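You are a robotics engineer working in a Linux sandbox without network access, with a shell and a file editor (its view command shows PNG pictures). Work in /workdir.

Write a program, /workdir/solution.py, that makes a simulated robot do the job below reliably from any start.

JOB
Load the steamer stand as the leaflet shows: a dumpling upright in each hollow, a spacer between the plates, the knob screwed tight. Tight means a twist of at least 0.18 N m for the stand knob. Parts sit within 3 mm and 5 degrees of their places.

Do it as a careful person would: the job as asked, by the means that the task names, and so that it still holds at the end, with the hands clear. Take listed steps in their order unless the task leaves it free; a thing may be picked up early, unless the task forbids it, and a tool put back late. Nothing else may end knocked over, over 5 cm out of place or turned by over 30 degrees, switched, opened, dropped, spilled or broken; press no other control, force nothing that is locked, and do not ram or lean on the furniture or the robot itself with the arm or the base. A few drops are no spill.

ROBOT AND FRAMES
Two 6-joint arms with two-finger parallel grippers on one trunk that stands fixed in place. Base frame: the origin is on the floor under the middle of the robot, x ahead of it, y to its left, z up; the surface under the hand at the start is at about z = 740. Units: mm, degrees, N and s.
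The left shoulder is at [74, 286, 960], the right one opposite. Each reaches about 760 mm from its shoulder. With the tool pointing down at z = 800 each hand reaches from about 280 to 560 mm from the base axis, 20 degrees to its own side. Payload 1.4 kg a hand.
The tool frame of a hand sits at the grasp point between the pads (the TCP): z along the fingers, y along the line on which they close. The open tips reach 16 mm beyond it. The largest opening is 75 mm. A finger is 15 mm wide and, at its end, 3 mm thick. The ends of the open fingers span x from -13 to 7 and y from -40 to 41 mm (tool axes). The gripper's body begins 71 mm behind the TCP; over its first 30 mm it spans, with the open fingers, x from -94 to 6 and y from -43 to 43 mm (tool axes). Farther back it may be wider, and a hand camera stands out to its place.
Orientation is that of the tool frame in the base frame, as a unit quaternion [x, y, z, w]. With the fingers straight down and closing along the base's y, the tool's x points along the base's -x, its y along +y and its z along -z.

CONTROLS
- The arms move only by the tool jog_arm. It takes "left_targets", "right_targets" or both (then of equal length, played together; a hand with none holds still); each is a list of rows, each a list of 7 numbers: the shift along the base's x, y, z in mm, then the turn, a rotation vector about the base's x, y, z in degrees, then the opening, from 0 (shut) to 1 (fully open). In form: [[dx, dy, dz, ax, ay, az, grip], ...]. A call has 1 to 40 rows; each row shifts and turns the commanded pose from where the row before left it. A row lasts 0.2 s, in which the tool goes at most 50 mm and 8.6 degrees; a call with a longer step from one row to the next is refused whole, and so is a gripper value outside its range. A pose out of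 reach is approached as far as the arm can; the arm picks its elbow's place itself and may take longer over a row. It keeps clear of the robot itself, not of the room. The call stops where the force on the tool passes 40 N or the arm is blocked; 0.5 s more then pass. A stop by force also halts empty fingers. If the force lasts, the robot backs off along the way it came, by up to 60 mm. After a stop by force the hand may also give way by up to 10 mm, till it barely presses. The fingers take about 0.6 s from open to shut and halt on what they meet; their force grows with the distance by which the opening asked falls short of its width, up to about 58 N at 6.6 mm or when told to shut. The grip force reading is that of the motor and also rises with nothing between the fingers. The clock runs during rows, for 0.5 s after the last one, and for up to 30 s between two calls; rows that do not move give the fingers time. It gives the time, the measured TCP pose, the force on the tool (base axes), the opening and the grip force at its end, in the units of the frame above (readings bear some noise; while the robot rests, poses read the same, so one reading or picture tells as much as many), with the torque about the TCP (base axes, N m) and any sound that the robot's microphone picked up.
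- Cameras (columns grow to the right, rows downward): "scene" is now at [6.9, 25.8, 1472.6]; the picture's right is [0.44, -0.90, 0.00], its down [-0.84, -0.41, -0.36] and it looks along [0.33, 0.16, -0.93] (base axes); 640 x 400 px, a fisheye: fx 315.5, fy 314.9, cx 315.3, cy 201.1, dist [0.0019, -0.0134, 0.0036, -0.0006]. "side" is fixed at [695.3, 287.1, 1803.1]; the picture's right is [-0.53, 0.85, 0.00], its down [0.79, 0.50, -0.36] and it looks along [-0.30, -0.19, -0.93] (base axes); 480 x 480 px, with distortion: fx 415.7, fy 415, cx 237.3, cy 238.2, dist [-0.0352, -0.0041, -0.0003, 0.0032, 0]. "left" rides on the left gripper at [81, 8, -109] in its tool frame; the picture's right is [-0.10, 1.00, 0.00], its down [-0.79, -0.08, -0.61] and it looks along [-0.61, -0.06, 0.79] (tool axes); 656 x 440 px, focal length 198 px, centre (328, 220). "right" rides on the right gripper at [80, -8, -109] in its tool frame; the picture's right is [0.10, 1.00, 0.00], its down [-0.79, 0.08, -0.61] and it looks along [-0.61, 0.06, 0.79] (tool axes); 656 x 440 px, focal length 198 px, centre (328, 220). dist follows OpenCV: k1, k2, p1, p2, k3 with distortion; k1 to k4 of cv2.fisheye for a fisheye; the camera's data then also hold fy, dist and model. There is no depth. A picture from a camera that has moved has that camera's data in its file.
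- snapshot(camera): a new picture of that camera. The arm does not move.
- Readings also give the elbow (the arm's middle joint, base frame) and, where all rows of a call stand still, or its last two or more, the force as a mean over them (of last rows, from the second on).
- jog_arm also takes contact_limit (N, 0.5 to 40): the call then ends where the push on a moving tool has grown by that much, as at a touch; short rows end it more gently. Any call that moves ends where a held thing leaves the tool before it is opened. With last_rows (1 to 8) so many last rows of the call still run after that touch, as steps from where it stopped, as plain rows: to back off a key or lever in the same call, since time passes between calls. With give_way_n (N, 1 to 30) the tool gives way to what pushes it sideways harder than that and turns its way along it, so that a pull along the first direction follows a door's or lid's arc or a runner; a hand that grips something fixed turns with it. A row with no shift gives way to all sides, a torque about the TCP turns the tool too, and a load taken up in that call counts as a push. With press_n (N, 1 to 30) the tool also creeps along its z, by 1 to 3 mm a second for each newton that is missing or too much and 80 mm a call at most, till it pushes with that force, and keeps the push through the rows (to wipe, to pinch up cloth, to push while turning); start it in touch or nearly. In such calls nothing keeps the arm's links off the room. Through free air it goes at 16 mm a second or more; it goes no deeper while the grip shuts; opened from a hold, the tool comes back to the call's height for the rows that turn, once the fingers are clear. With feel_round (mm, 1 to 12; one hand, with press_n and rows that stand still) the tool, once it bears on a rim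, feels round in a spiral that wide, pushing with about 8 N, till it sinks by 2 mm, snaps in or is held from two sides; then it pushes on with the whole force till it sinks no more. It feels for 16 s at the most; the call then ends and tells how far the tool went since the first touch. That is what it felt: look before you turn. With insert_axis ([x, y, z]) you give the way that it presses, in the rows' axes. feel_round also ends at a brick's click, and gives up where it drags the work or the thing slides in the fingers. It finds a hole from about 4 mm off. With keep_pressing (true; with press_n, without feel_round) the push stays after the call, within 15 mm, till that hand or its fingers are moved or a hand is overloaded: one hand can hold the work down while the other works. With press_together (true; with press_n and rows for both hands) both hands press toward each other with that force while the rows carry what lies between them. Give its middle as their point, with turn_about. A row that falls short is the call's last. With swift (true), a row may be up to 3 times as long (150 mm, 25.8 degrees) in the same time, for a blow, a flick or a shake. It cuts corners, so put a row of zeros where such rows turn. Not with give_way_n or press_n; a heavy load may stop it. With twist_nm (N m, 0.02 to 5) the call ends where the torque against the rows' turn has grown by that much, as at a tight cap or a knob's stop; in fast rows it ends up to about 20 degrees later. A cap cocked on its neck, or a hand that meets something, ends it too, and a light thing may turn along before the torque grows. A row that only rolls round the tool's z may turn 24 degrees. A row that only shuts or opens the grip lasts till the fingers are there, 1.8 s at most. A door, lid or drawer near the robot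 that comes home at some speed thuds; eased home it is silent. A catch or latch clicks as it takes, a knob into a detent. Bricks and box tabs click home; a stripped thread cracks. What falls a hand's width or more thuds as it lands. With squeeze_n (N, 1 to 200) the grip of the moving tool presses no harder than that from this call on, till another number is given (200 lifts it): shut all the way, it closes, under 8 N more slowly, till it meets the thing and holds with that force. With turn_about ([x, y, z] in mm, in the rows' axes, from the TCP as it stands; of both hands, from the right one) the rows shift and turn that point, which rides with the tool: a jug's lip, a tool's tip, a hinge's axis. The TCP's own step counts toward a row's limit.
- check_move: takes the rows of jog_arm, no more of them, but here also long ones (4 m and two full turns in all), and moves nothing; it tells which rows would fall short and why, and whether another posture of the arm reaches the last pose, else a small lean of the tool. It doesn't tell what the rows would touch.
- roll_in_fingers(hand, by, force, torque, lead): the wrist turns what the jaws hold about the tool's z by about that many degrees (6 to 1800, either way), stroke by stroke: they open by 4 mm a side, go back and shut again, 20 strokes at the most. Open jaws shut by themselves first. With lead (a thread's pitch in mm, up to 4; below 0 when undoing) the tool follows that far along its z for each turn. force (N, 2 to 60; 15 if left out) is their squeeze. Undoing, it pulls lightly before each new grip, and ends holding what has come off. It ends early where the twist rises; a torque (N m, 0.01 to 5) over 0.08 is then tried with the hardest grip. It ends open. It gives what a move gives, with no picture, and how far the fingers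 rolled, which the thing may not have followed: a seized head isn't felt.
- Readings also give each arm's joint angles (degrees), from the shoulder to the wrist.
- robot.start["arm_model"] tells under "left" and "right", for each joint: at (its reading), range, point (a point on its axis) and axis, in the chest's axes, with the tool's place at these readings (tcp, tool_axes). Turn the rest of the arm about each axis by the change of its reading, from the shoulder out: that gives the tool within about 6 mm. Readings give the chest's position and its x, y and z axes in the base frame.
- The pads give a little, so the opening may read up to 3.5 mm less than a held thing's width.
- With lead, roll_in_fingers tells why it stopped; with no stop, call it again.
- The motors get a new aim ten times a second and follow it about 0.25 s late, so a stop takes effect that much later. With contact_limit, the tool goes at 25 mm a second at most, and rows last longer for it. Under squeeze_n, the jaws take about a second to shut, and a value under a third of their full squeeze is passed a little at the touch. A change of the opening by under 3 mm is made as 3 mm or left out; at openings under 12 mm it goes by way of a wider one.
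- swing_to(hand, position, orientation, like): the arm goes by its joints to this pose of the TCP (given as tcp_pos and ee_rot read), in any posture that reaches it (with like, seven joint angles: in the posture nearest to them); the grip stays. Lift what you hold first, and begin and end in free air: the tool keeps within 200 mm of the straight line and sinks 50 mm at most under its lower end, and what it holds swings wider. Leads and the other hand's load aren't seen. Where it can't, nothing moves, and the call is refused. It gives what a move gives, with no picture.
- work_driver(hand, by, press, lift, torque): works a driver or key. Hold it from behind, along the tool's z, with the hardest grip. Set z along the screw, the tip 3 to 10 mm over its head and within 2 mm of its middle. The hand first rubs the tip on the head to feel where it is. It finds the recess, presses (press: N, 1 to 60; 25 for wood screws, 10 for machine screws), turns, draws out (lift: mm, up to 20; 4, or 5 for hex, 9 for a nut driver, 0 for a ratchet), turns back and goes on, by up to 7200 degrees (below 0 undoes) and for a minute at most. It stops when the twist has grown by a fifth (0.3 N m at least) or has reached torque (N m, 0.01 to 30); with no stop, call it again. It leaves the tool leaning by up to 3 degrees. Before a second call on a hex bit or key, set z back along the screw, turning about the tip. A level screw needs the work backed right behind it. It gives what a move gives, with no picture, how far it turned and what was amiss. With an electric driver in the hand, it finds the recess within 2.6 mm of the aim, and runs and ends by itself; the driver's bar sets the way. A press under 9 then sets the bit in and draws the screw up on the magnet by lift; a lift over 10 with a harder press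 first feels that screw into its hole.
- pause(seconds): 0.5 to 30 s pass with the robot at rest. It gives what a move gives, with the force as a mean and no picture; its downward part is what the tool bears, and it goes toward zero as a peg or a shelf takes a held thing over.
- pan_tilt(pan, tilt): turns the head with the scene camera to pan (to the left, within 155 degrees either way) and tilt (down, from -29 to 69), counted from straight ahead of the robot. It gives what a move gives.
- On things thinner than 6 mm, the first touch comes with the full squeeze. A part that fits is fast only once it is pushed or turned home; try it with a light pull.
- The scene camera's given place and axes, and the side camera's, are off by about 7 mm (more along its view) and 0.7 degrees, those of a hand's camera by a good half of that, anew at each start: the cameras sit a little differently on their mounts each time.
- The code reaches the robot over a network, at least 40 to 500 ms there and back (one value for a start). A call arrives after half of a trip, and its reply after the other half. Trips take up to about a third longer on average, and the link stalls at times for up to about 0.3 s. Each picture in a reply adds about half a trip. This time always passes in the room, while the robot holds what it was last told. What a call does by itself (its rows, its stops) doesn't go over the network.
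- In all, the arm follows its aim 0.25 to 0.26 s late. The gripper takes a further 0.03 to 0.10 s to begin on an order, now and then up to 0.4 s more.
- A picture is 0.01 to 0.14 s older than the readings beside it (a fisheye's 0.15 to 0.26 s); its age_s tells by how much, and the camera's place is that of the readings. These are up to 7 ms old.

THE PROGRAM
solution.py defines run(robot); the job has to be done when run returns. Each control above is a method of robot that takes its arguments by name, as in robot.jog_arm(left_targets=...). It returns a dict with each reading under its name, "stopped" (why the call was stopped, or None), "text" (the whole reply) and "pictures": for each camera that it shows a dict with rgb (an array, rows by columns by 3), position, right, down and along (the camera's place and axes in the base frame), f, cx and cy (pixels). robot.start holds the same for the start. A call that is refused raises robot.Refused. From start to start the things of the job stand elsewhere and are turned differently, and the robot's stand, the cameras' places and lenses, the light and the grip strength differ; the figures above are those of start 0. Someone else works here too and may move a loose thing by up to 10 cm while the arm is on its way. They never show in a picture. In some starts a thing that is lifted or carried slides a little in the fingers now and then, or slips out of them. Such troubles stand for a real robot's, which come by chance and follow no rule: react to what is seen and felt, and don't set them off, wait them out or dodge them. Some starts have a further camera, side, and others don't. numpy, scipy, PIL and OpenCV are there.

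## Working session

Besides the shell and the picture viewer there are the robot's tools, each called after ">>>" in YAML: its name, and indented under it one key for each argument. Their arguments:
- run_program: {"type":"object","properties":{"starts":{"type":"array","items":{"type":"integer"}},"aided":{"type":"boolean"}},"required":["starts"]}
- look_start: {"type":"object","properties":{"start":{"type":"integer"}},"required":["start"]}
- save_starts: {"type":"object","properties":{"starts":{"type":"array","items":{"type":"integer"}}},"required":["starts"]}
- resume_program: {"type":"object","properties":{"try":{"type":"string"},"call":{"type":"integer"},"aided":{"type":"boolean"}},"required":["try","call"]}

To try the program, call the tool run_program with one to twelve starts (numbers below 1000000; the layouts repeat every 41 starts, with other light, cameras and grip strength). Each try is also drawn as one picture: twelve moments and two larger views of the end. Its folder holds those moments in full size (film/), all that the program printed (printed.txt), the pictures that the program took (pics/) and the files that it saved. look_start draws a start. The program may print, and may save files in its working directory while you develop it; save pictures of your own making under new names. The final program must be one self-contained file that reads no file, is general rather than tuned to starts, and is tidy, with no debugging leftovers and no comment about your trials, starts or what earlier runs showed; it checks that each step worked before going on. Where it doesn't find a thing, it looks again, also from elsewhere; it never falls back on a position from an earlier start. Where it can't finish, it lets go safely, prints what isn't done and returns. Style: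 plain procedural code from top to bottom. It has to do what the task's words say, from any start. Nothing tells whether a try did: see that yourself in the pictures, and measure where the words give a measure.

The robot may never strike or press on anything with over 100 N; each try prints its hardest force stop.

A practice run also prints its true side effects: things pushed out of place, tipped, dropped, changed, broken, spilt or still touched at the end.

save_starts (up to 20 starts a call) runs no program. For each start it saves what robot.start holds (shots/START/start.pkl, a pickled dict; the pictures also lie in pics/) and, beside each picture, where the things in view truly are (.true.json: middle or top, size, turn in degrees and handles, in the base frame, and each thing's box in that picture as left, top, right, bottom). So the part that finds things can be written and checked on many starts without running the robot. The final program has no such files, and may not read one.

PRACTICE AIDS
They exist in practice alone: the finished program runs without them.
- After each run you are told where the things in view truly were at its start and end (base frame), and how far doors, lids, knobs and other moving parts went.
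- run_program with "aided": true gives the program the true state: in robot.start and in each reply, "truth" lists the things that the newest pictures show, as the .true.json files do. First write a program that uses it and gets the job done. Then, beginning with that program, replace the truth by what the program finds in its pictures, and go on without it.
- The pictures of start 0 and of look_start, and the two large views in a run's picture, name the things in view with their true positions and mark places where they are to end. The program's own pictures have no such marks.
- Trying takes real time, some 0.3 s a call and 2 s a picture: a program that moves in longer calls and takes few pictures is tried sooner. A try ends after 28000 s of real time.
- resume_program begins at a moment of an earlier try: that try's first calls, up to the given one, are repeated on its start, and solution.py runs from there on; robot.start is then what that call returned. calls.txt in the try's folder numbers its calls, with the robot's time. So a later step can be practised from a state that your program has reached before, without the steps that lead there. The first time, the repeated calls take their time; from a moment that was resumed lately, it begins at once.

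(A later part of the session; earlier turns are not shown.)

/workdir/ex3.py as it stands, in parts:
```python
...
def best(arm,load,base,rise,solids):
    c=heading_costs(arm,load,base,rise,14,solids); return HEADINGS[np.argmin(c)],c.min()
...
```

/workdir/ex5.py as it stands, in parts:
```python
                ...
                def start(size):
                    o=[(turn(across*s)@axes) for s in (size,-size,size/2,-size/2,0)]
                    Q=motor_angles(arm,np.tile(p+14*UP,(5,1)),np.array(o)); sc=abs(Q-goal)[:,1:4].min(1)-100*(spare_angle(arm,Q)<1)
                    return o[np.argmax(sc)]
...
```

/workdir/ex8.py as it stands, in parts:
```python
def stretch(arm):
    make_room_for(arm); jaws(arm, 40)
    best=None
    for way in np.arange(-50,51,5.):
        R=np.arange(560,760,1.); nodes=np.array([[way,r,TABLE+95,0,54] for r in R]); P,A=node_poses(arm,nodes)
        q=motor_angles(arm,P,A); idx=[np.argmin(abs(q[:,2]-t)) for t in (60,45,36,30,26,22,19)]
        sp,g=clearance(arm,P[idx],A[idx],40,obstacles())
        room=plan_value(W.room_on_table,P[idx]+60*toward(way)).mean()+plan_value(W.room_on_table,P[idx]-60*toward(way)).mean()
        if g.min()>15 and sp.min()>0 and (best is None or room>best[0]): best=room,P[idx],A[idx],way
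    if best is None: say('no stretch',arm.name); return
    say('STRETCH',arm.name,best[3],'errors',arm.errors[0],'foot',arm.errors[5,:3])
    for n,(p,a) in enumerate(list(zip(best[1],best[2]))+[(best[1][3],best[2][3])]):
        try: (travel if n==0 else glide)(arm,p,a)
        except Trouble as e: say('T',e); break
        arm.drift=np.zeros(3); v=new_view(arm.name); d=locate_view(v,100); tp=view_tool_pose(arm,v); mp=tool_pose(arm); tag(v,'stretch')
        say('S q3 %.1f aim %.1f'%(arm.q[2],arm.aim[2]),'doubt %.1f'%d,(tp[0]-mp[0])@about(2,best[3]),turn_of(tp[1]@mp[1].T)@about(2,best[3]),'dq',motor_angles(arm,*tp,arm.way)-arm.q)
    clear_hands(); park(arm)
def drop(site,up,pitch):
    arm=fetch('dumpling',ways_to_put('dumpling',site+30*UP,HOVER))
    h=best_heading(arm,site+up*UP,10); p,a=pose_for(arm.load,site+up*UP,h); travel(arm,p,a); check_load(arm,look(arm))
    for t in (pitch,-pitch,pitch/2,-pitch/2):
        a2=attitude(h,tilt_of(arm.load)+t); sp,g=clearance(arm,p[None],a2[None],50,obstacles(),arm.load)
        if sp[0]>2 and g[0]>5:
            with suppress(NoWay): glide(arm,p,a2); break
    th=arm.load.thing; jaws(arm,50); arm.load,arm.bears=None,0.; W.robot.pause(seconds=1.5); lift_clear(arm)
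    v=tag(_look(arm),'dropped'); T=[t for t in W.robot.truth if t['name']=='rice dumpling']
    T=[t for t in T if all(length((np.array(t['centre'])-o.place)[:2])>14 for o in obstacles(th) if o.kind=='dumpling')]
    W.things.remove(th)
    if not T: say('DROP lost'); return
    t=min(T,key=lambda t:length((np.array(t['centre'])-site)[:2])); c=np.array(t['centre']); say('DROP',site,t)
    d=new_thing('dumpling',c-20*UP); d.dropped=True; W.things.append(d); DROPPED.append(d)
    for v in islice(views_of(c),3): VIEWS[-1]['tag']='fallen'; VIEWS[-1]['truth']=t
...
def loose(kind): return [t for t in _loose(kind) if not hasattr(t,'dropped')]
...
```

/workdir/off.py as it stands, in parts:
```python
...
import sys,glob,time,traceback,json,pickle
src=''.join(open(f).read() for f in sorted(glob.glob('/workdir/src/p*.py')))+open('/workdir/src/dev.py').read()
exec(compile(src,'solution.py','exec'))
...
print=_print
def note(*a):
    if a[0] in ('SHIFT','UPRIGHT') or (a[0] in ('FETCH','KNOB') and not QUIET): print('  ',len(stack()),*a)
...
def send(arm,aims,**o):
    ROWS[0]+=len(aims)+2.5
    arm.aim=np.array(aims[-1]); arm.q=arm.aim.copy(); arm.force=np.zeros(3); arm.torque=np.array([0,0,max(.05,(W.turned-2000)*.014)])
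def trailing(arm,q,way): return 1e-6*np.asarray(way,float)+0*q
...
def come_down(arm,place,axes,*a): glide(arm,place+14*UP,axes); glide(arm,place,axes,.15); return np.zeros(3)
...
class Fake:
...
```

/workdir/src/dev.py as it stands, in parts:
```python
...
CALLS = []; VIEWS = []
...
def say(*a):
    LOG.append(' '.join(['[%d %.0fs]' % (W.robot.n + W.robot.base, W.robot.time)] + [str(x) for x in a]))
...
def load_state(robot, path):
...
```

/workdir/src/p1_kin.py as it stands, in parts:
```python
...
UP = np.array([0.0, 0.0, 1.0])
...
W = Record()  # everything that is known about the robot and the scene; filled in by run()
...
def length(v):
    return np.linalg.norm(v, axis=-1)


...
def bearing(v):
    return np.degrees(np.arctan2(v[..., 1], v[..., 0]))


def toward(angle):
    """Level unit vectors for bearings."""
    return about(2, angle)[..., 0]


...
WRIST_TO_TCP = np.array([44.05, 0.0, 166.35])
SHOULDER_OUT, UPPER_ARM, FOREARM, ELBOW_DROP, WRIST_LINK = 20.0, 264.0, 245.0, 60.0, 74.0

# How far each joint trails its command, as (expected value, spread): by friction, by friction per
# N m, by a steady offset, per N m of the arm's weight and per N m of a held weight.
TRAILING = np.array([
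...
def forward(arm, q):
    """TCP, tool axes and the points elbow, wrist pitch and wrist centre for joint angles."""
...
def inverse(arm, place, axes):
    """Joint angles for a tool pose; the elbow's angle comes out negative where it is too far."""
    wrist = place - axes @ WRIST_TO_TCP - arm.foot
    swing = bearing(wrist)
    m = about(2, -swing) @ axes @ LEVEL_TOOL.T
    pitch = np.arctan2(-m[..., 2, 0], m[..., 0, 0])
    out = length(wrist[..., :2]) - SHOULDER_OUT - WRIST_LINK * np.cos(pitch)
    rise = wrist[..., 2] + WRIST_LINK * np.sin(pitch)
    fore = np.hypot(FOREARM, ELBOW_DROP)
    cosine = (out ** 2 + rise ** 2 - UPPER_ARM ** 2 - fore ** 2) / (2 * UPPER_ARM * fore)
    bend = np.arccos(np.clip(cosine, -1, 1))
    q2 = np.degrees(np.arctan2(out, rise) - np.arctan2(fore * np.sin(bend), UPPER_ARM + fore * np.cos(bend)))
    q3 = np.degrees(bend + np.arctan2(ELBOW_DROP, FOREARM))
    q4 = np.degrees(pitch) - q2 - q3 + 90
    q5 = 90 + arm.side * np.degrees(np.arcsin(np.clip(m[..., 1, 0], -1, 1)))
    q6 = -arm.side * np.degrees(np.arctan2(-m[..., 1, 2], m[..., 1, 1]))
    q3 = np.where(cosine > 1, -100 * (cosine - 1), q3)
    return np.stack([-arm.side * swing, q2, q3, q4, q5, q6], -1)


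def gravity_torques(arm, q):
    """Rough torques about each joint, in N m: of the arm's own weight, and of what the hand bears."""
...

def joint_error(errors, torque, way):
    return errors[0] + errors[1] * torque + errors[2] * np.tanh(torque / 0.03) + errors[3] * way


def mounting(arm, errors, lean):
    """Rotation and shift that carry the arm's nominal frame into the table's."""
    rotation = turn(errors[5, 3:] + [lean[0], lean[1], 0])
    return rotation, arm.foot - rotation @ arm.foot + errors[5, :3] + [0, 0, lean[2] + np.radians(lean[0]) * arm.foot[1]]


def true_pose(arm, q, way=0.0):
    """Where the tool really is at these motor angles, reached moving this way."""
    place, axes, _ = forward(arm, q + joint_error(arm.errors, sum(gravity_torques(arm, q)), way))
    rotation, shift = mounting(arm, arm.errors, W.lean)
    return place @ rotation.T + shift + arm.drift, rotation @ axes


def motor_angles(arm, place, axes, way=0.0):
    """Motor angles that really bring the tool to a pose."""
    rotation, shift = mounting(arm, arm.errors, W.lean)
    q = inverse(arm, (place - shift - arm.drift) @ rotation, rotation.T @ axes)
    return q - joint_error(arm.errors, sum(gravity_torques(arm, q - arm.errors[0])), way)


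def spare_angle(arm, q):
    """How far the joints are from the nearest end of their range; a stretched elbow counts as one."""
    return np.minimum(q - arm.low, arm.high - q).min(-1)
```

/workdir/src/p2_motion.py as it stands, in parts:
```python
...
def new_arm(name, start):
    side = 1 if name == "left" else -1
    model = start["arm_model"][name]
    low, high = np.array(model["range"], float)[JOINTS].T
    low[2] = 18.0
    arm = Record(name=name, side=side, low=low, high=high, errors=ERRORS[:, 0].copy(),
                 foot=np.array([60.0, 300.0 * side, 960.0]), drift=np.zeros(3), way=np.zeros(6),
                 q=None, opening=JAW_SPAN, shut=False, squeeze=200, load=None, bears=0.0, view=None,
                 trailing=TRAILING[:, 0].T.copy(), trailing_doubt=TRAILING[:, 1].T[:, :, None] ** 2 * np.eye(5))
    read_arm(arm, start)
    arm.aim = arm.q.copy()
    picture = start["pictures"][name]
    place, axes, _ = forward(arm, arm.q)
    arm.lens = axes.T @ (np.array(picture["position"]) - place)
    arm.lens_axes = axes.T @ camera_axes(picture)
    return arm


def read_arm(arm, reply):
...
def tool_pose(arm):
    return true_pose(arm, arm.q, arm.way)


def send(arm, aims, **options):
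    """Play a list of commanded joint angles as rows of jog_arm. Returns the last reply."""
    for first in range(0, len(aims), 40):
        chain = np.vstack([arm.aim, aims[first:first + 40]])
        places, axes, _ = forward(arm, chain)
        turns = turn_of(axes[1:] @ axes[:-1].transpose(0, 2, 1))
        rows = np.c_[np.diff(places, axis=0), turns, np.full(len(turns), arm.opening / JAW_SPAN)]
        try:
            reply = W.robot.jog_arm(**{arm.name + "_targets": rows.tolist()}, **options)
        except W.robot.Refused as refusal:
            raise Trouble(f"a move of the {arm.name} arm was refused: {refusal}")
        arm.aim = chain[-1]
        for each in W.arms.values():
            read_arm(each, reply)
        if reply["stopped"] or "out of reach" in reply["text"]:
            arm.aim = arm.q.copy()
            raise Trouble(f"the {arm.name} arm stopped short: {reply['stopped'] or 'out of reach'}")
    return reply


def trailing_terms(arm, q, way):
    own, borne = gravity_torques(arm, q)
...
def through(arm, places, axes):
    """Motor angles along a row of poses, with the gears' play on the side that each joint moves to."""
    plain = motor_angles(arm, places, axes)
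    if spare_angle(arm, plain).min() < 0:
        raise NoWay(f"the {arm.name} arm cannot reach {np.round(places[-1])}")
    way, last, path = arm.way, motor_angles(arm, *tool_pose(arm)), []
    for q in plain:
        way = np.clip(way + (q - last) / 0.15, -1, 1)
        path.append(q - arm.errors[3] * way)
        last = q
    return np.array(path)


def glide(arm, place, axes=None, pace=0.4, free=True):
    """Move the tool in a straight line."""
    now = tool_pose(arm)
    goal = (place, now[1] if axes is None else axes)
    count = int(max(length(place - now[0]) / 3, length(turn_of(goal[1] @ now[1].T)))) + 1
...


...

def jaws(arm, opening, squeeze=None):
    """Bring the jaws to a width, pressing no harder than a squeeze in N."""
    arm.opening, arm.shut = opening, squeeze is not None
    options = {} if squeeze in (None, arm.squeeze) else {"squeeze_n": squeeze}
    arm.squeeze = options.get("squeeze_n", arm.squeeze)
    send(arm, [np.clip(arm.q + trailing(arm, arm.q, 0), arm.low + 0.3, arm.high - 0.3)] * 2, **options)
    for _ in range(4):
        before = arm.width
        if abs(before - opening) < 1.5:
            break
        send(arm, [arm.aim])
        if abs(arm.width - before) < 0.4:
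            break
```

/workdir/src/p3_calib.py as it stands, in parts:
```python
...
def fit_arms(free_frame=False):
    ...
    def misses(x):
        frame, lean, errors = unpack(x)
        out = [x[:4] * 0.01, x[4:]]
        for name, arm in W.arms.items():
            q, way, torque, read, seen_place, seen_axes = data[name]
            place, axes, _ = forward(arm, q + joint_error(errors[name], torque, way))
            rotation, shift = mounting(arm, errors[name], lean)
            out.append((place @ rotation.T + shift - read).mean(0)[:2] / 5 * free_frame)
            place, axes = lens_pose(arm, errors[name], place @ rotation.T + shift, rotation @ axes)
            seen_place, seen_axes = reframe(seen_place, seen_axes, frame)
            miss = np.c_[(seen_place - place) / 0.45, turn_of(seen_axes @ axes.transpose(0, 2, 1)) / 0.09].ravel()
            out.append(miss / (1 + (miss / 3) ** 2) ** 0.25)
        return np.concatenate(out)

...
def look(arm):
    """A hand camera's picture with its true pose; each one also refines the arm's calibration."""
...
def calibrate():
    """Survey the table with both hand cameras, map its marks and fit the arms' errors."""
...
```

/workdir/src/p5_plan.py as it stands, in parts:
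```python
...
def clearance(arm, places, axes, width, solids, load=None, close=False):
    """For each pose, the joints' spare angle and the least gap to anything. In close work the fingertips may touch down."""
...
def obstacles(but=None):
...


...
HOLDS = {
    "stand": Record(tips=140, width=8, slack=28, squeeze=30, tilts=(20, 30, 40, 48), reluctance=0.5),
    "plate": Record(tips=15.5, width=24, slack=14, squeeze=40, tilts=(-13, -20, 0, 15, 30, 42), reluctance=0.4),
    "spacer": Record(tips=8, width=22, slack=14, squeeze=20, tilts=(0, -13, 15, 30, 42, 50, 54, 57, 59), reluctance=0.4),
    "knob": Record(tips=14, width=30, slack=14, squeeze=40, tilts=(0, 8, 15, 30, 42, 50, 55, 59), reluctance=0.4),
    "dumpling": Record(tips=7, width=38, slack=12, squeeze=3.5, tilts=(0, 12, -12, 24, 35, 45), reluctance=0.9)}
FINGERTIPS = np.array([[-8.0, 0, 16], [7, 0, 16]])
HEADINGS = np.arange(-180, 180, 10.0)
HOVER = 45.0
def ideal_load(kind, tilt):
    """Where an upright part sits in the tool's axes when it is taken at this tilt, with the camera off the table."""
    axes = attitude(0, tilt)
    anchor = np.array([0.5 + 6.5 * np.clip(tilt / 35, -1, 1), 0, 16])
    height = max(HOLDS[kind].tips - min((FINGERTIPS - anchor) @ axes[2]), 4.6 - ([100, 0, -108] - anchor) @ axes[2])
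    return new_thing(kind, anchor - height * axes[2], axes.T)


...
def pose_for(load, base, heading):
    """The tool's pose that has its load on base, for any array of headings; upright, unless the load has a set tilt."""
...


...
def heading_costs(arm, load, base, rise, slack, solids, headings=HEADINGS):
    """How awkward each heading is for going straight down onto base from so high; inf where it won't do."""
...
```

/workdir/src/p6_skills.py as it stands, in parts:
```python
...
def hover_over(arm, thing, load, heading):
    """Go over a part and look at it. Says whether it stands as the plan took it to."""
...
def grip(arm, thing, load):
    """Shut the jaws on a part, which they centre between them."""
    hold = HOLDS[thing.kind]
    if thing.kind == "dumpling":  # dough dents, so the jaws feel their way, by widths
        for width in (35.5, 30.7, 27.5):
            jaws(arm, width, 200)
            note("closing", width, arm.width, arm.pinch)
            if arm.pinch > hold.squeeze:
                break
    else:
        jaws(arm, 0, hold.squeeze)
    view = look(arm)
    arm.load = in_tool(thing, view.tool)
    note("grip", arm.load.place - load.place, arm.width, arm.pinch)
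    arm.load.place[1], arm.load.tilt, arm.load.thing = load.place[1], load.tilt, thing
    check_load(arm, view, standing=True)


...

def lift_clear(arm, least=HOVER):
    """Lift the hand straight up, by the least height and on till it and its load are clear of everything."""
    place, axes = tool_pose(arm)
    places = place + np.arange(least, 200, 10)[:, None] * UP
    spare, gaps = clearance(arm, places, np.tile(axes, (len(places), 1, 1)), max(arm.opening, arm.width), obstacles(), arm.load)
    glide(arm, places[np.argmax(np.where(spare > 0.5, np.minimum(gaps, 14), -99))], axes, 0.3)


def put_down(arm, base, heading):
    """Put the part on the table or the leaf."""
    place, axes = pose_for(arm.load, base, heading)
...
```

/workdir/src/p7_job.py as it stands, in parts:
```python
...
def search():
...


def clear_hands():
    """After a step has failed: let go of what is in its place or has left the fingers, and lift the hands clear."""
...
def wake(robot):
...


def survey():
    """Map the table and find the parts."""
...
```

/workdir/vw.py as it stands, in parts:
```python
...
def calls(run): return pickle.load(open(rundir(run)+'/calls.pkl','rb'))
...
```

```bash
cd /workdir && cat > /tmp/a.py <<'E'
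import sys,re; sys.path.insert(0,'/workdir')
from off import *
import vw
for s in (0,2,3,4,5,6,7,8,9,10,11,14):
  C=vw.calls(f'024_start{s}'); F=sorted(glob.glob(f'/workdir/runs/024_start{s}/state_*'),key=lambda f:int(f.split('_')[-1][:-4])); load_state(Fake(None),F[-1])
  for h,arm in W.arms.items():
    Q=[]
    for k,kw,r in C[1:]:
        if k=='jog_arm' and r!='refused': read_arm(arm,r); Q.append(arm.q)
    Q=np.array(Q); n=Q[:,3].argmax()
    print(s,h[0],'q4max %.1f (q3 %.0f) e4 %.1f'%(Q[n,3],Q[n,2],arm.errors[0,3]),'foot',arm.errors[5,:2].round(),'q3min %.0f'%Q[:,2].min(),'q6 %.0f %.0f e %.1f'%(Q[:,5].min(),Q[:,5].max(),arm.errors[0,5]),'q5 %.0f %.0f'%(Q[:,4].min(),Q[:,4].max()))
E
python3 /tmp/a.py
```

```text
0 l q4max 84.6 (q3 66) e4 -3.6 foot [-14.   1.] q3min 64 q6 -73 102 e -2.7 q5 52 105
0 r q4max 85.4 (q3 66) e4 3.0 foot [13.  7.] q3min 26 q6 -113 111 e -1.5 q5 58 105
2 l q4max 84.6 (q3 66) e4 3.0 foot [14. -4.] q3min 42 q6 -74 100 e 1.9 q5 53 105
2 r q4max 87.0 (q3 71) e4 -1.8 foot [-7. -2.] q3min 21 q6 -100 104 e -0.9 q5 59 120
3 l q4max 84.8 (q3 66) e4 -0.1 foot [3. 3.] q3min 24 q6 -76 96 e 3.0 q5 69 105
3 r q4max 84.5 (q3 66) e4 1.0 foot [2. 2.] q3min 34 q6 -73 68 e 0.0 q5 70 105
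4 l q4max 84.2 (q3 66) e4 0.3 foot [ 4. -1.] q3min 65 q6 -74 95 e -0.4 q5 70 105
4 r q4max 85.2 (q3 65) e4 1.0 foot [ 5. -4.] q3min 63 q6 -94 67 e 1.6 q5 70 105
5 l q4max 83.9 (q3 68) e4 -1.8 foot [-2.  1.] q3min 54 q6 -103 91 e -1.0 q5 70 139
5 r q4max 84.2 (q3 67) e4 2.1 foot [8. 9.] q3min 65 q6 -73 68 e -4.3 q5 70 105
6 l q4max 84.8 (q3 66) e4 3.6 foot [17. -6.] q3min 48 q6 -74 92 e 0.1 q5 69 105
6 r q4max 84.8 (q3 66) e4 -3.4 foot [-11.  -8.] q3min 17 q6 -79 93 e -0.3 q5 66 117
7 l q4max 84.2 (q3 67) e4 1.7 foot [10. -0.] q3min 55 q6 -74 99 e -1.3 q5 70 105
7 r q4max 84.3 (q3 66) e4 2.4 foot [11.  3.] q3min 34 q6 -74 68 e -2.1 q5 70 105
8 l q4max 84.9 (q3 66) e4 0.4 foot [4. 2.] q3min 35 q6 -111 113 e 1.6 q5 70 110
8 r q4max 86.3 (q3 41) e4 0.3 foot [ 1. -4.] q3min 26 q6 -82 79 e 1.3 q5 58 121
9 l q4max 86.5 (q3 89) e4 -6.4 foot [-22.   5.] q3min 36 q6 -109 111 e 1.2 q5 69 105
9 r q4max 84.2 (q3 67) e4 1.2 foot [8. 6.] q3min 29 q6 -74 68 e -4.1 q5 70 114
10 l q4max 84.5 (q3 66) e4 -2.5 foot [-6.  2.] q3min 52 q6 -74 99 e 1.1 q5 67 105
10 r q4max 85.2 (q3 65) e4 0.7 foot [9. 1.] q3min 65 q6 -74 68 e -2.0 q5 70 105
11 l q4max 84.2 (q3 66) e4 0.1 foot [1. 5.] q3min 54 q6 -74 102 e 2.2 q5 70 106
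11 r q4max 84.2 (q3 66) e4 3.7 foot [16.  6.] q3min 64 q6 -73 81 e -3.7 q5 70 105
14 l q4max 85.5 (q3 77) e4 0.0 foot [ 0. -3.] q3min 26 q6 -111 111 e -0.5 q5 42 105
14 r q4max 84.7 (q3 66) e4 0.5 foot [4. 1.] q3min 31 q6 -74 68 e -1.3 q5 46 119
```

```bash
cd /workdir && cat > ed.py <<'E'
p1,p2,p3,p4,p5,p6,p7=['/workdir/src/'+x for x in 'p1_kin.py p2_motion.py p3_calib.py p4_things.py p5_plan.py p6_skills.py p7_job.py'.split()]
def sub(f,a,b,n=1):
    s=open(f).read(); assert s.count(a)>=1,(f,a); assert n==0 or s.count(a)==n,(f,a,s.count(a)); open(f,'w').write(s.replace(a,b))
def fn(f,name,new):
    """replace a whole top-level function"""
    import re
    s=open(f).read(); m=re.search(r'^def %s\(.*?(?=\n\n\n|\Z)'%name,s,re.S|re.M); assert m,name
    open(f,'w').write(s[:m.start()]+new.strip('\n')+('\n' if m.end()==len(s) else '')+s[m.end():])
E
python3 - <<'E'
from ed import *
sub(p1,"SHOULDER_OUT, UPPER_ARM, FOREARM, ELBOW_DROP, WRIST_LINK = 20.0, 264.0, 245.0, 60.0, 74.0\n",
"""SHOULDER_OUT, UPPER_ARM, FOREARM, ELBOW_DROP, WRIST_LINK = 20.0, 264.0, 245.0, 60.0, 74.0
STRAIGHT = np.degrees(np.arctan2(ELBOW_DROP, FOREARM))  # the elbow's reading when the arm is stretched
FOLDING = np.array([0, -0.49, 1, -0.51, 0, 0])  # the joints' shares in drawing the wrist straight in
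""")
sub(p1,"q3 = np.degrees(bend + np.arctan2(ELBOW_DROP, FOREARM))","q3 = np.degrees(bend) + STRAIGHT")
fn(p1,"joint_error",'''
def joint_error(errors, torque, way):
    return errors[0] + errors[1] * torque + errors[2] * np.tanh(torque / 0.03) + errors[3] * way


def least_bend(arm, errors, q):
    """The elbow's bend at which the arm reaches farthest.

    The shift in the readings is made up by the joints, which falls short as the elbow straightens.
    """
    rise = np.radians(q[..., 1] - FOLDING[1] * (q[..., 2] - STRAIGHT))
    outward = toward(-arm.side * q[..., 0]) @ errors[5, :3] * np.sin(rise)
    return np.degrees(np.sqrt(abs(outward) * (1 / UPPER_ARM + 1 / FOREARM))) + 1e-3


def real_angles(arm, errors, q, torque, way):
    q = q + joint_error(errors, torque, way)
    least = least_bend(arm, errors, q)
    bend = np.maximum(q[..., 2] - STRAIGHT, least)
    return q + (np.hypot(bend, least ** 2 / bend) - bend)[..., None] * FOLDING
''')
sub(p1,"forward(arm, q + joint_error(arm.errors, sum(gravity_torques(arm, q)), way))","forward(arm, real_angles(arm, arm.errors, q, sum(gravity_torques(arm, q)), way))")
sub(p1,"""rotation.T @ axes)
    return q -""","""rotation.T @ axes)
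    bend, least = np.maximum(q[..., 2] - STRAIGHT, 0), least_bend(arm, arm.errors, q)
    q = q - (bend - np.sqrt(bend ** 2 / 2 + np.sqrt(np.maximum(bend ** 4 / 4 - least ** 4, 0))))[..., None] * FOLDING
    return q -""")
sub(p1,"return np.minimum(q - arm.low, arm.high - q).min(-1)","""stretch = q[..., 2] - STRAIGHT - np.maximum(1.15 * least_bend(arm, arm.errors, q), 8)
    return np.minimum(np.minimum(q - arm.low, arm.high - q).min(-1), stretch)""")
sub(p2,"    low[2] = 18.0\n","")
sub(p3,"forward(arm, q + joint_error(errors[name], torque, way))","forward(arm, real_angles(arm, errors[name], q, torque, way))")
sub(p2,'''        if reply["stopped"] or "out of reach" in reply["text"]:
            arm.aim = arm.q.copy()
''','''        if reply["stopped"] or "out of reach" in reply["text"]:
            arm.aim = arm.q.copy()
            if not reply["stopped"]:  # rows count from the commanded pose, so that has to be known again
                with suppress(W.robot.Refused):
                    W.robot.swing_to(hand=arm.name, position=reply[arm.name + "_tcp_pos"],
                                     orientation=reply[arm.name + "_ee_rot"], like=np.insert(arm.q, 2, 0).tolist())
''')
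sub(p2,'''    if spare_angle(arm, plain).min() < 0:
''','''    if spare_angle(arm, plain[-1]) < 0 or spare_angle(arm, plain).min() < min(spare_angle(arm, arm.q) - 1, 0):
''')
fn(p2,"jaws",'''
def jaws(arm, opening, squeeze=None):
    """Bring the jaws to a width, pressing no harder than a squeeze in N."""
    options = {} if squeeze in (None, arm.squeeze) else {"squeeze_n": squeeze}
    send(arm, [np.clip(arm.q + trailing(arm, arm.q, 0), arm.low + 0.3, arm.high - 0.3)])
    arm.opening, arm.shut, arm.squeeze = opening, squeeze is not None, options.get("squeeze_n", arm.squeeze)
    for rows in (5 if arm.shut else 1, 1, 1, 1):
        before = arm.width
        with suppress(Trouble):  # dough that gives way counts as having left the fingers
            send(arm, [arm.aim] * rows, **options)
        if abs(arm.width - opening) < 1.5 or abs(arm.width - before) < 0.4:
            break
        options = {}
''')
sub(p5,'''    height = max(HOLDS[kind].tips - min(''','''    tips = HOLDS[kind].tips - 2.5 * (kind == "dumpling" and tilt > 30)
    height = max(tips - min(''')
sub(p5,"squeeze=3.5","squeeze=3")
fn(p6,"lift_clear",'''
def lift_clear(arm, least=HOVER):
    """Lift the hand by the least height and on till it and its load are clear; straight up, if the arm reaches."""
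    place, axes = tool_pose(arm)
    inward = -toward(bearing(place - arm.foot))
    places = np.array([place + up * UP + back * inward for back in (0, 25) for up in np.arange(least, 200, 10)])
    spare, gaps = clearance(arm, places, np.tile(axes, (len(places), 1, 1)), max(arm.opening, arm.width), obstacles(), arm.load)
    merits = np.where(spare > 0.5, np.minimum(gaps, 14) - length((places - place)[:, :2]), -99)
    glide(arm, places[np.argmax(merits.round(3))], axes, 0.3)
''')
s=open(p6).read(); a=s.index('    hold = HOLDS[thing.kind]\n    if thing.kind == "dumpling":'); b=s.index('    view = look(arm)\n    arm.load = in_tool')
open(p6,'w').write(s[:a]+'''    for width in (32, 28.5, 25) if thing.kind == "dumpling" else (0,):  # dough would go on yielding
        jaws(arm, width, HOLDS[thing.kind].squeeze)
        note("closing", width, arm.width, arm.pinch)
        if arm.pinch > 1.4:
            break
'''+s[b:])
E
cat > ex9.py <<'E'
exec(open('/workdir/ex8.py').read().split('def drop')[0])
VARIANTS=[(3,32),(3,31.3),(2,32),(4,32)]
def body(robot):
    wake(robot); calibrate(); survey(); rng=np.random.default_rng(int(abs(W.stand.place[0])*100)); k=rng.integers(6)
    for arm in W.arms.values():
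        with suppress(Trouble): stretch(arm)
    for n,d in enumerate(sorted(loose('dumpling'),key=lambda d:length(d.place-W.arms['right'].foot))):
        sq,ask=VARIANTS[(n+k)%4]; best=(np.inf,)
        for arm in sorted(W.arms.values(),key=lambda a:length(a.foot-d.place)):
            for tilt in ([0,12,24,35,45] if n%3 else [45,35,24,12]):
                load=ideal_load('dumpling',tilt); c=heading_costs(arm,load,d.place,HOVER,12,obstacles(d))
                if c.min()<12 and not np.isfinite(best[0]): best=c.min(),arm,load,HEADINGS[np.argmin(c)],tilt
        if not np.isfinite(best[0]): continue
        _,arm,load,h,tilt=best; out=[]
        try:
            hover_over(arm,d,load,h); p,a=pose_for(load,d.place,h); come_down(arm,p,a,(2.5,2.2),load.place)
            for i in range(16):
                m=len(CALLS); jaws(arm,ask,sq); s='!'*any(c[2]['stopped'] for c in CALLS[m:])
                w,f=arm.width,arm.pinch; send(arm,[arm.aim]*2)
                out.append('%.1f/%.1f%s'%(arm.width,arm.pinch,s)+('(%.1f/%.1f)'%(w,f) if abs(w-arm.width)>.5 else ''))
                jaws(arm,50)
                glide(arm,p+(-1)**i*rng.uniform(0,2.2)*a[:,1]+rng.uniform(-1.5,1.5)*UP,a,.3)
            lift_clear(arm)
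        except Trouble as e:
            say('T',e)
            with suppress(Trouble): clear_hands()
        say('G sq%g ask%g'%(sq,ask),arm.name[0],tilt,' '.join(out))
E
sed -i 's/for t in (60,45,36,30,26,22,19)\]/for t in (60,50,42,36,31,27,24)]; idx=[i for i in idx if spare_angle(arm,q[i])>1.5]; idx+=idx[:1]*(7-len(idx))/; s/room=plan_value(W.room_on_table,P\[idx\]+60\*toward(way)).mean()+/room=plan_value(W.room_on_table,P[idx]+150*toward(way)).mean()+/' ex8.py
./build.sh ex9.py; python3 off.py 1 14 2 9 6 -q 2>&1 | cut -c1-150
```

```text
2325 solution.py
1 [553. -15.] stand [531.  56.]
   TROUBLE 0 neither arm can move the stand
   cpu 0, motion 0 s
14 [646. -19.] stand [606. 183.]
   TROUBLE 0 neither arm can move the stand
   cpu 0, motion 0 s
2 [ 615. -160.] stand [545.  21.]
   TROUBLE 0 neither arm can move the stand
   cpu 0, motion 0 s
9 [642. -17.] stand [515. 225.]
   TROUBLE 0 neither arm can move the stand
   cpu 0, motion 0 s
6 [ 658. -239.] stand [483.  22.]
   TROUBLE 0 neither arm can move the stand
   cpu 0, motion 0 s
```

```bash
cd /workdir && wc src/*.py && ls && diff bak/s024/p1_kin.py src/p1_kin.py
```

```text
    93    567   4933 src/dev.py
   227   1416   9491 src/p1_kin.py
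   193   1176   9237 src/p2_motion.py
   305   1724  14500 src/p3_calib.py
   364   2665  20257 src/p4_things.py
   223   1476  11115 src/p5_plan.py
   405   2246  18415 src/p6_skills.py
   486   2692  23281 src/p7_job.py
  2296  13962 111229 total
aik.py
ba0.py
bak
build.sh
devlib.py
dn.py
ed.py
ex1.py
ex2.py
ex3.py
ex4.py
ex5.py
ex6.py
ex7.py
ex8.py
ex9.py
fit0.py
fit1.py
fr0.py
fr1.py
fr2.py
g1.py
g2.py
g3.py
g4.py
g5.py
gr.py
kin.py
lg.py
lst.py
o0.txt
o1.txt
o2.txt
off.py
pics
q1.py
q2.py
q3.py
q4.py
q5.py
rp.py
runs
shots
show.py
sight9.pkl
slam0.py
solution.py
src
start0
t1.py
t2.py
t3.py
tr.py
v
vw.py
105a106,107
> STRAIGHT = np.degrees(np.arctan2(ELBOW_DROP, FOREARM))  # the elbow's reading when the arm is stretched
> FOLDING = np.array([0, -0.49, 1, -0.51, 0, 0])  # the joints' shares in drawing the wrist straight in
114c116
<     [0, -0.7, -0.7, -3, -5, -5], [0, 0.3, 0.3, 2, 2, 2]]).reshape(5, 2, 6)
---
>     [0, -0.53, -0.53, -4.2, -4.2, -4.2], [0, 0, 0, 0, 0, 0]]).reshape(5, 2, 6)
153c155
<     q3 = np.degrees(bend + np.arctan2(ELBOW_DROP, FOREARM))
---
>     q3 = np.degrees(bend) + STRAIGHT
182a185,201
> def least_bend(arm, errors, q):
>     """The elbow's bend at which the arm reaches farthest.
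> 
>     The shift in the readings is made up by the joints, which falls short as the elbow straightens.
>     """
>     rise = np.radians(q[..., 1] - FOLDING[1] * (q[..., 2] - STRAIGHT))
>     outward = toward(-arm.side * q[..., 0]) @ errors[5, :3] * np.sin(rise)
>     return np.degrees(np.sqrt(abs(outward) * (1 / UPPER_ARM + 1 / FOREARM))) + 1e-3
> 
> 
> def real_angles(arm, errors, q, torque, way):
>     q = q + joint_error(errors, torque, way)
>     least = least_bend(arm, errors, q)
>     bend = np.maximum(q[..., 2] - STRAIGHT, least)
>     return q + (np.hypot(bend, least ** 2 / bend) - bend)[..., None] * FOLDING
> 
> 
191c210
<     place, axes, _ = forward(arm, q + joint_error(arm.errors, sum(gravity_torques(arm, q)), way))
---
>     place, axes, _ = forward(arm, real_angles(arm, arm.errors, q, sum(gravity_torques(arm, q)), way))
199a219,220
>     bend, least = np.maximum(q[..., 2] - STRAIGHT, 0), least_bend(arm, arm.errors, q)
>     q = q - (bend - np.sqrt(bend ** 2 / 2 + np.sqrt(np.maximum(bend ** 4 / 4 - least ** 4, 0))))[..., None] * FOLDING
205c226,227
<     return np.minimum(q - arm.low, arm.high - q).min(-1)
---
>     stretch = q[..., 2] - STRAIGHT - np.maximum(1.15 * least_bend(arm, arm.errors, q), 8)
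>     return np.minimum(np.minimum(q - arm.low, arm.high - q).min(-1), stretch)
```

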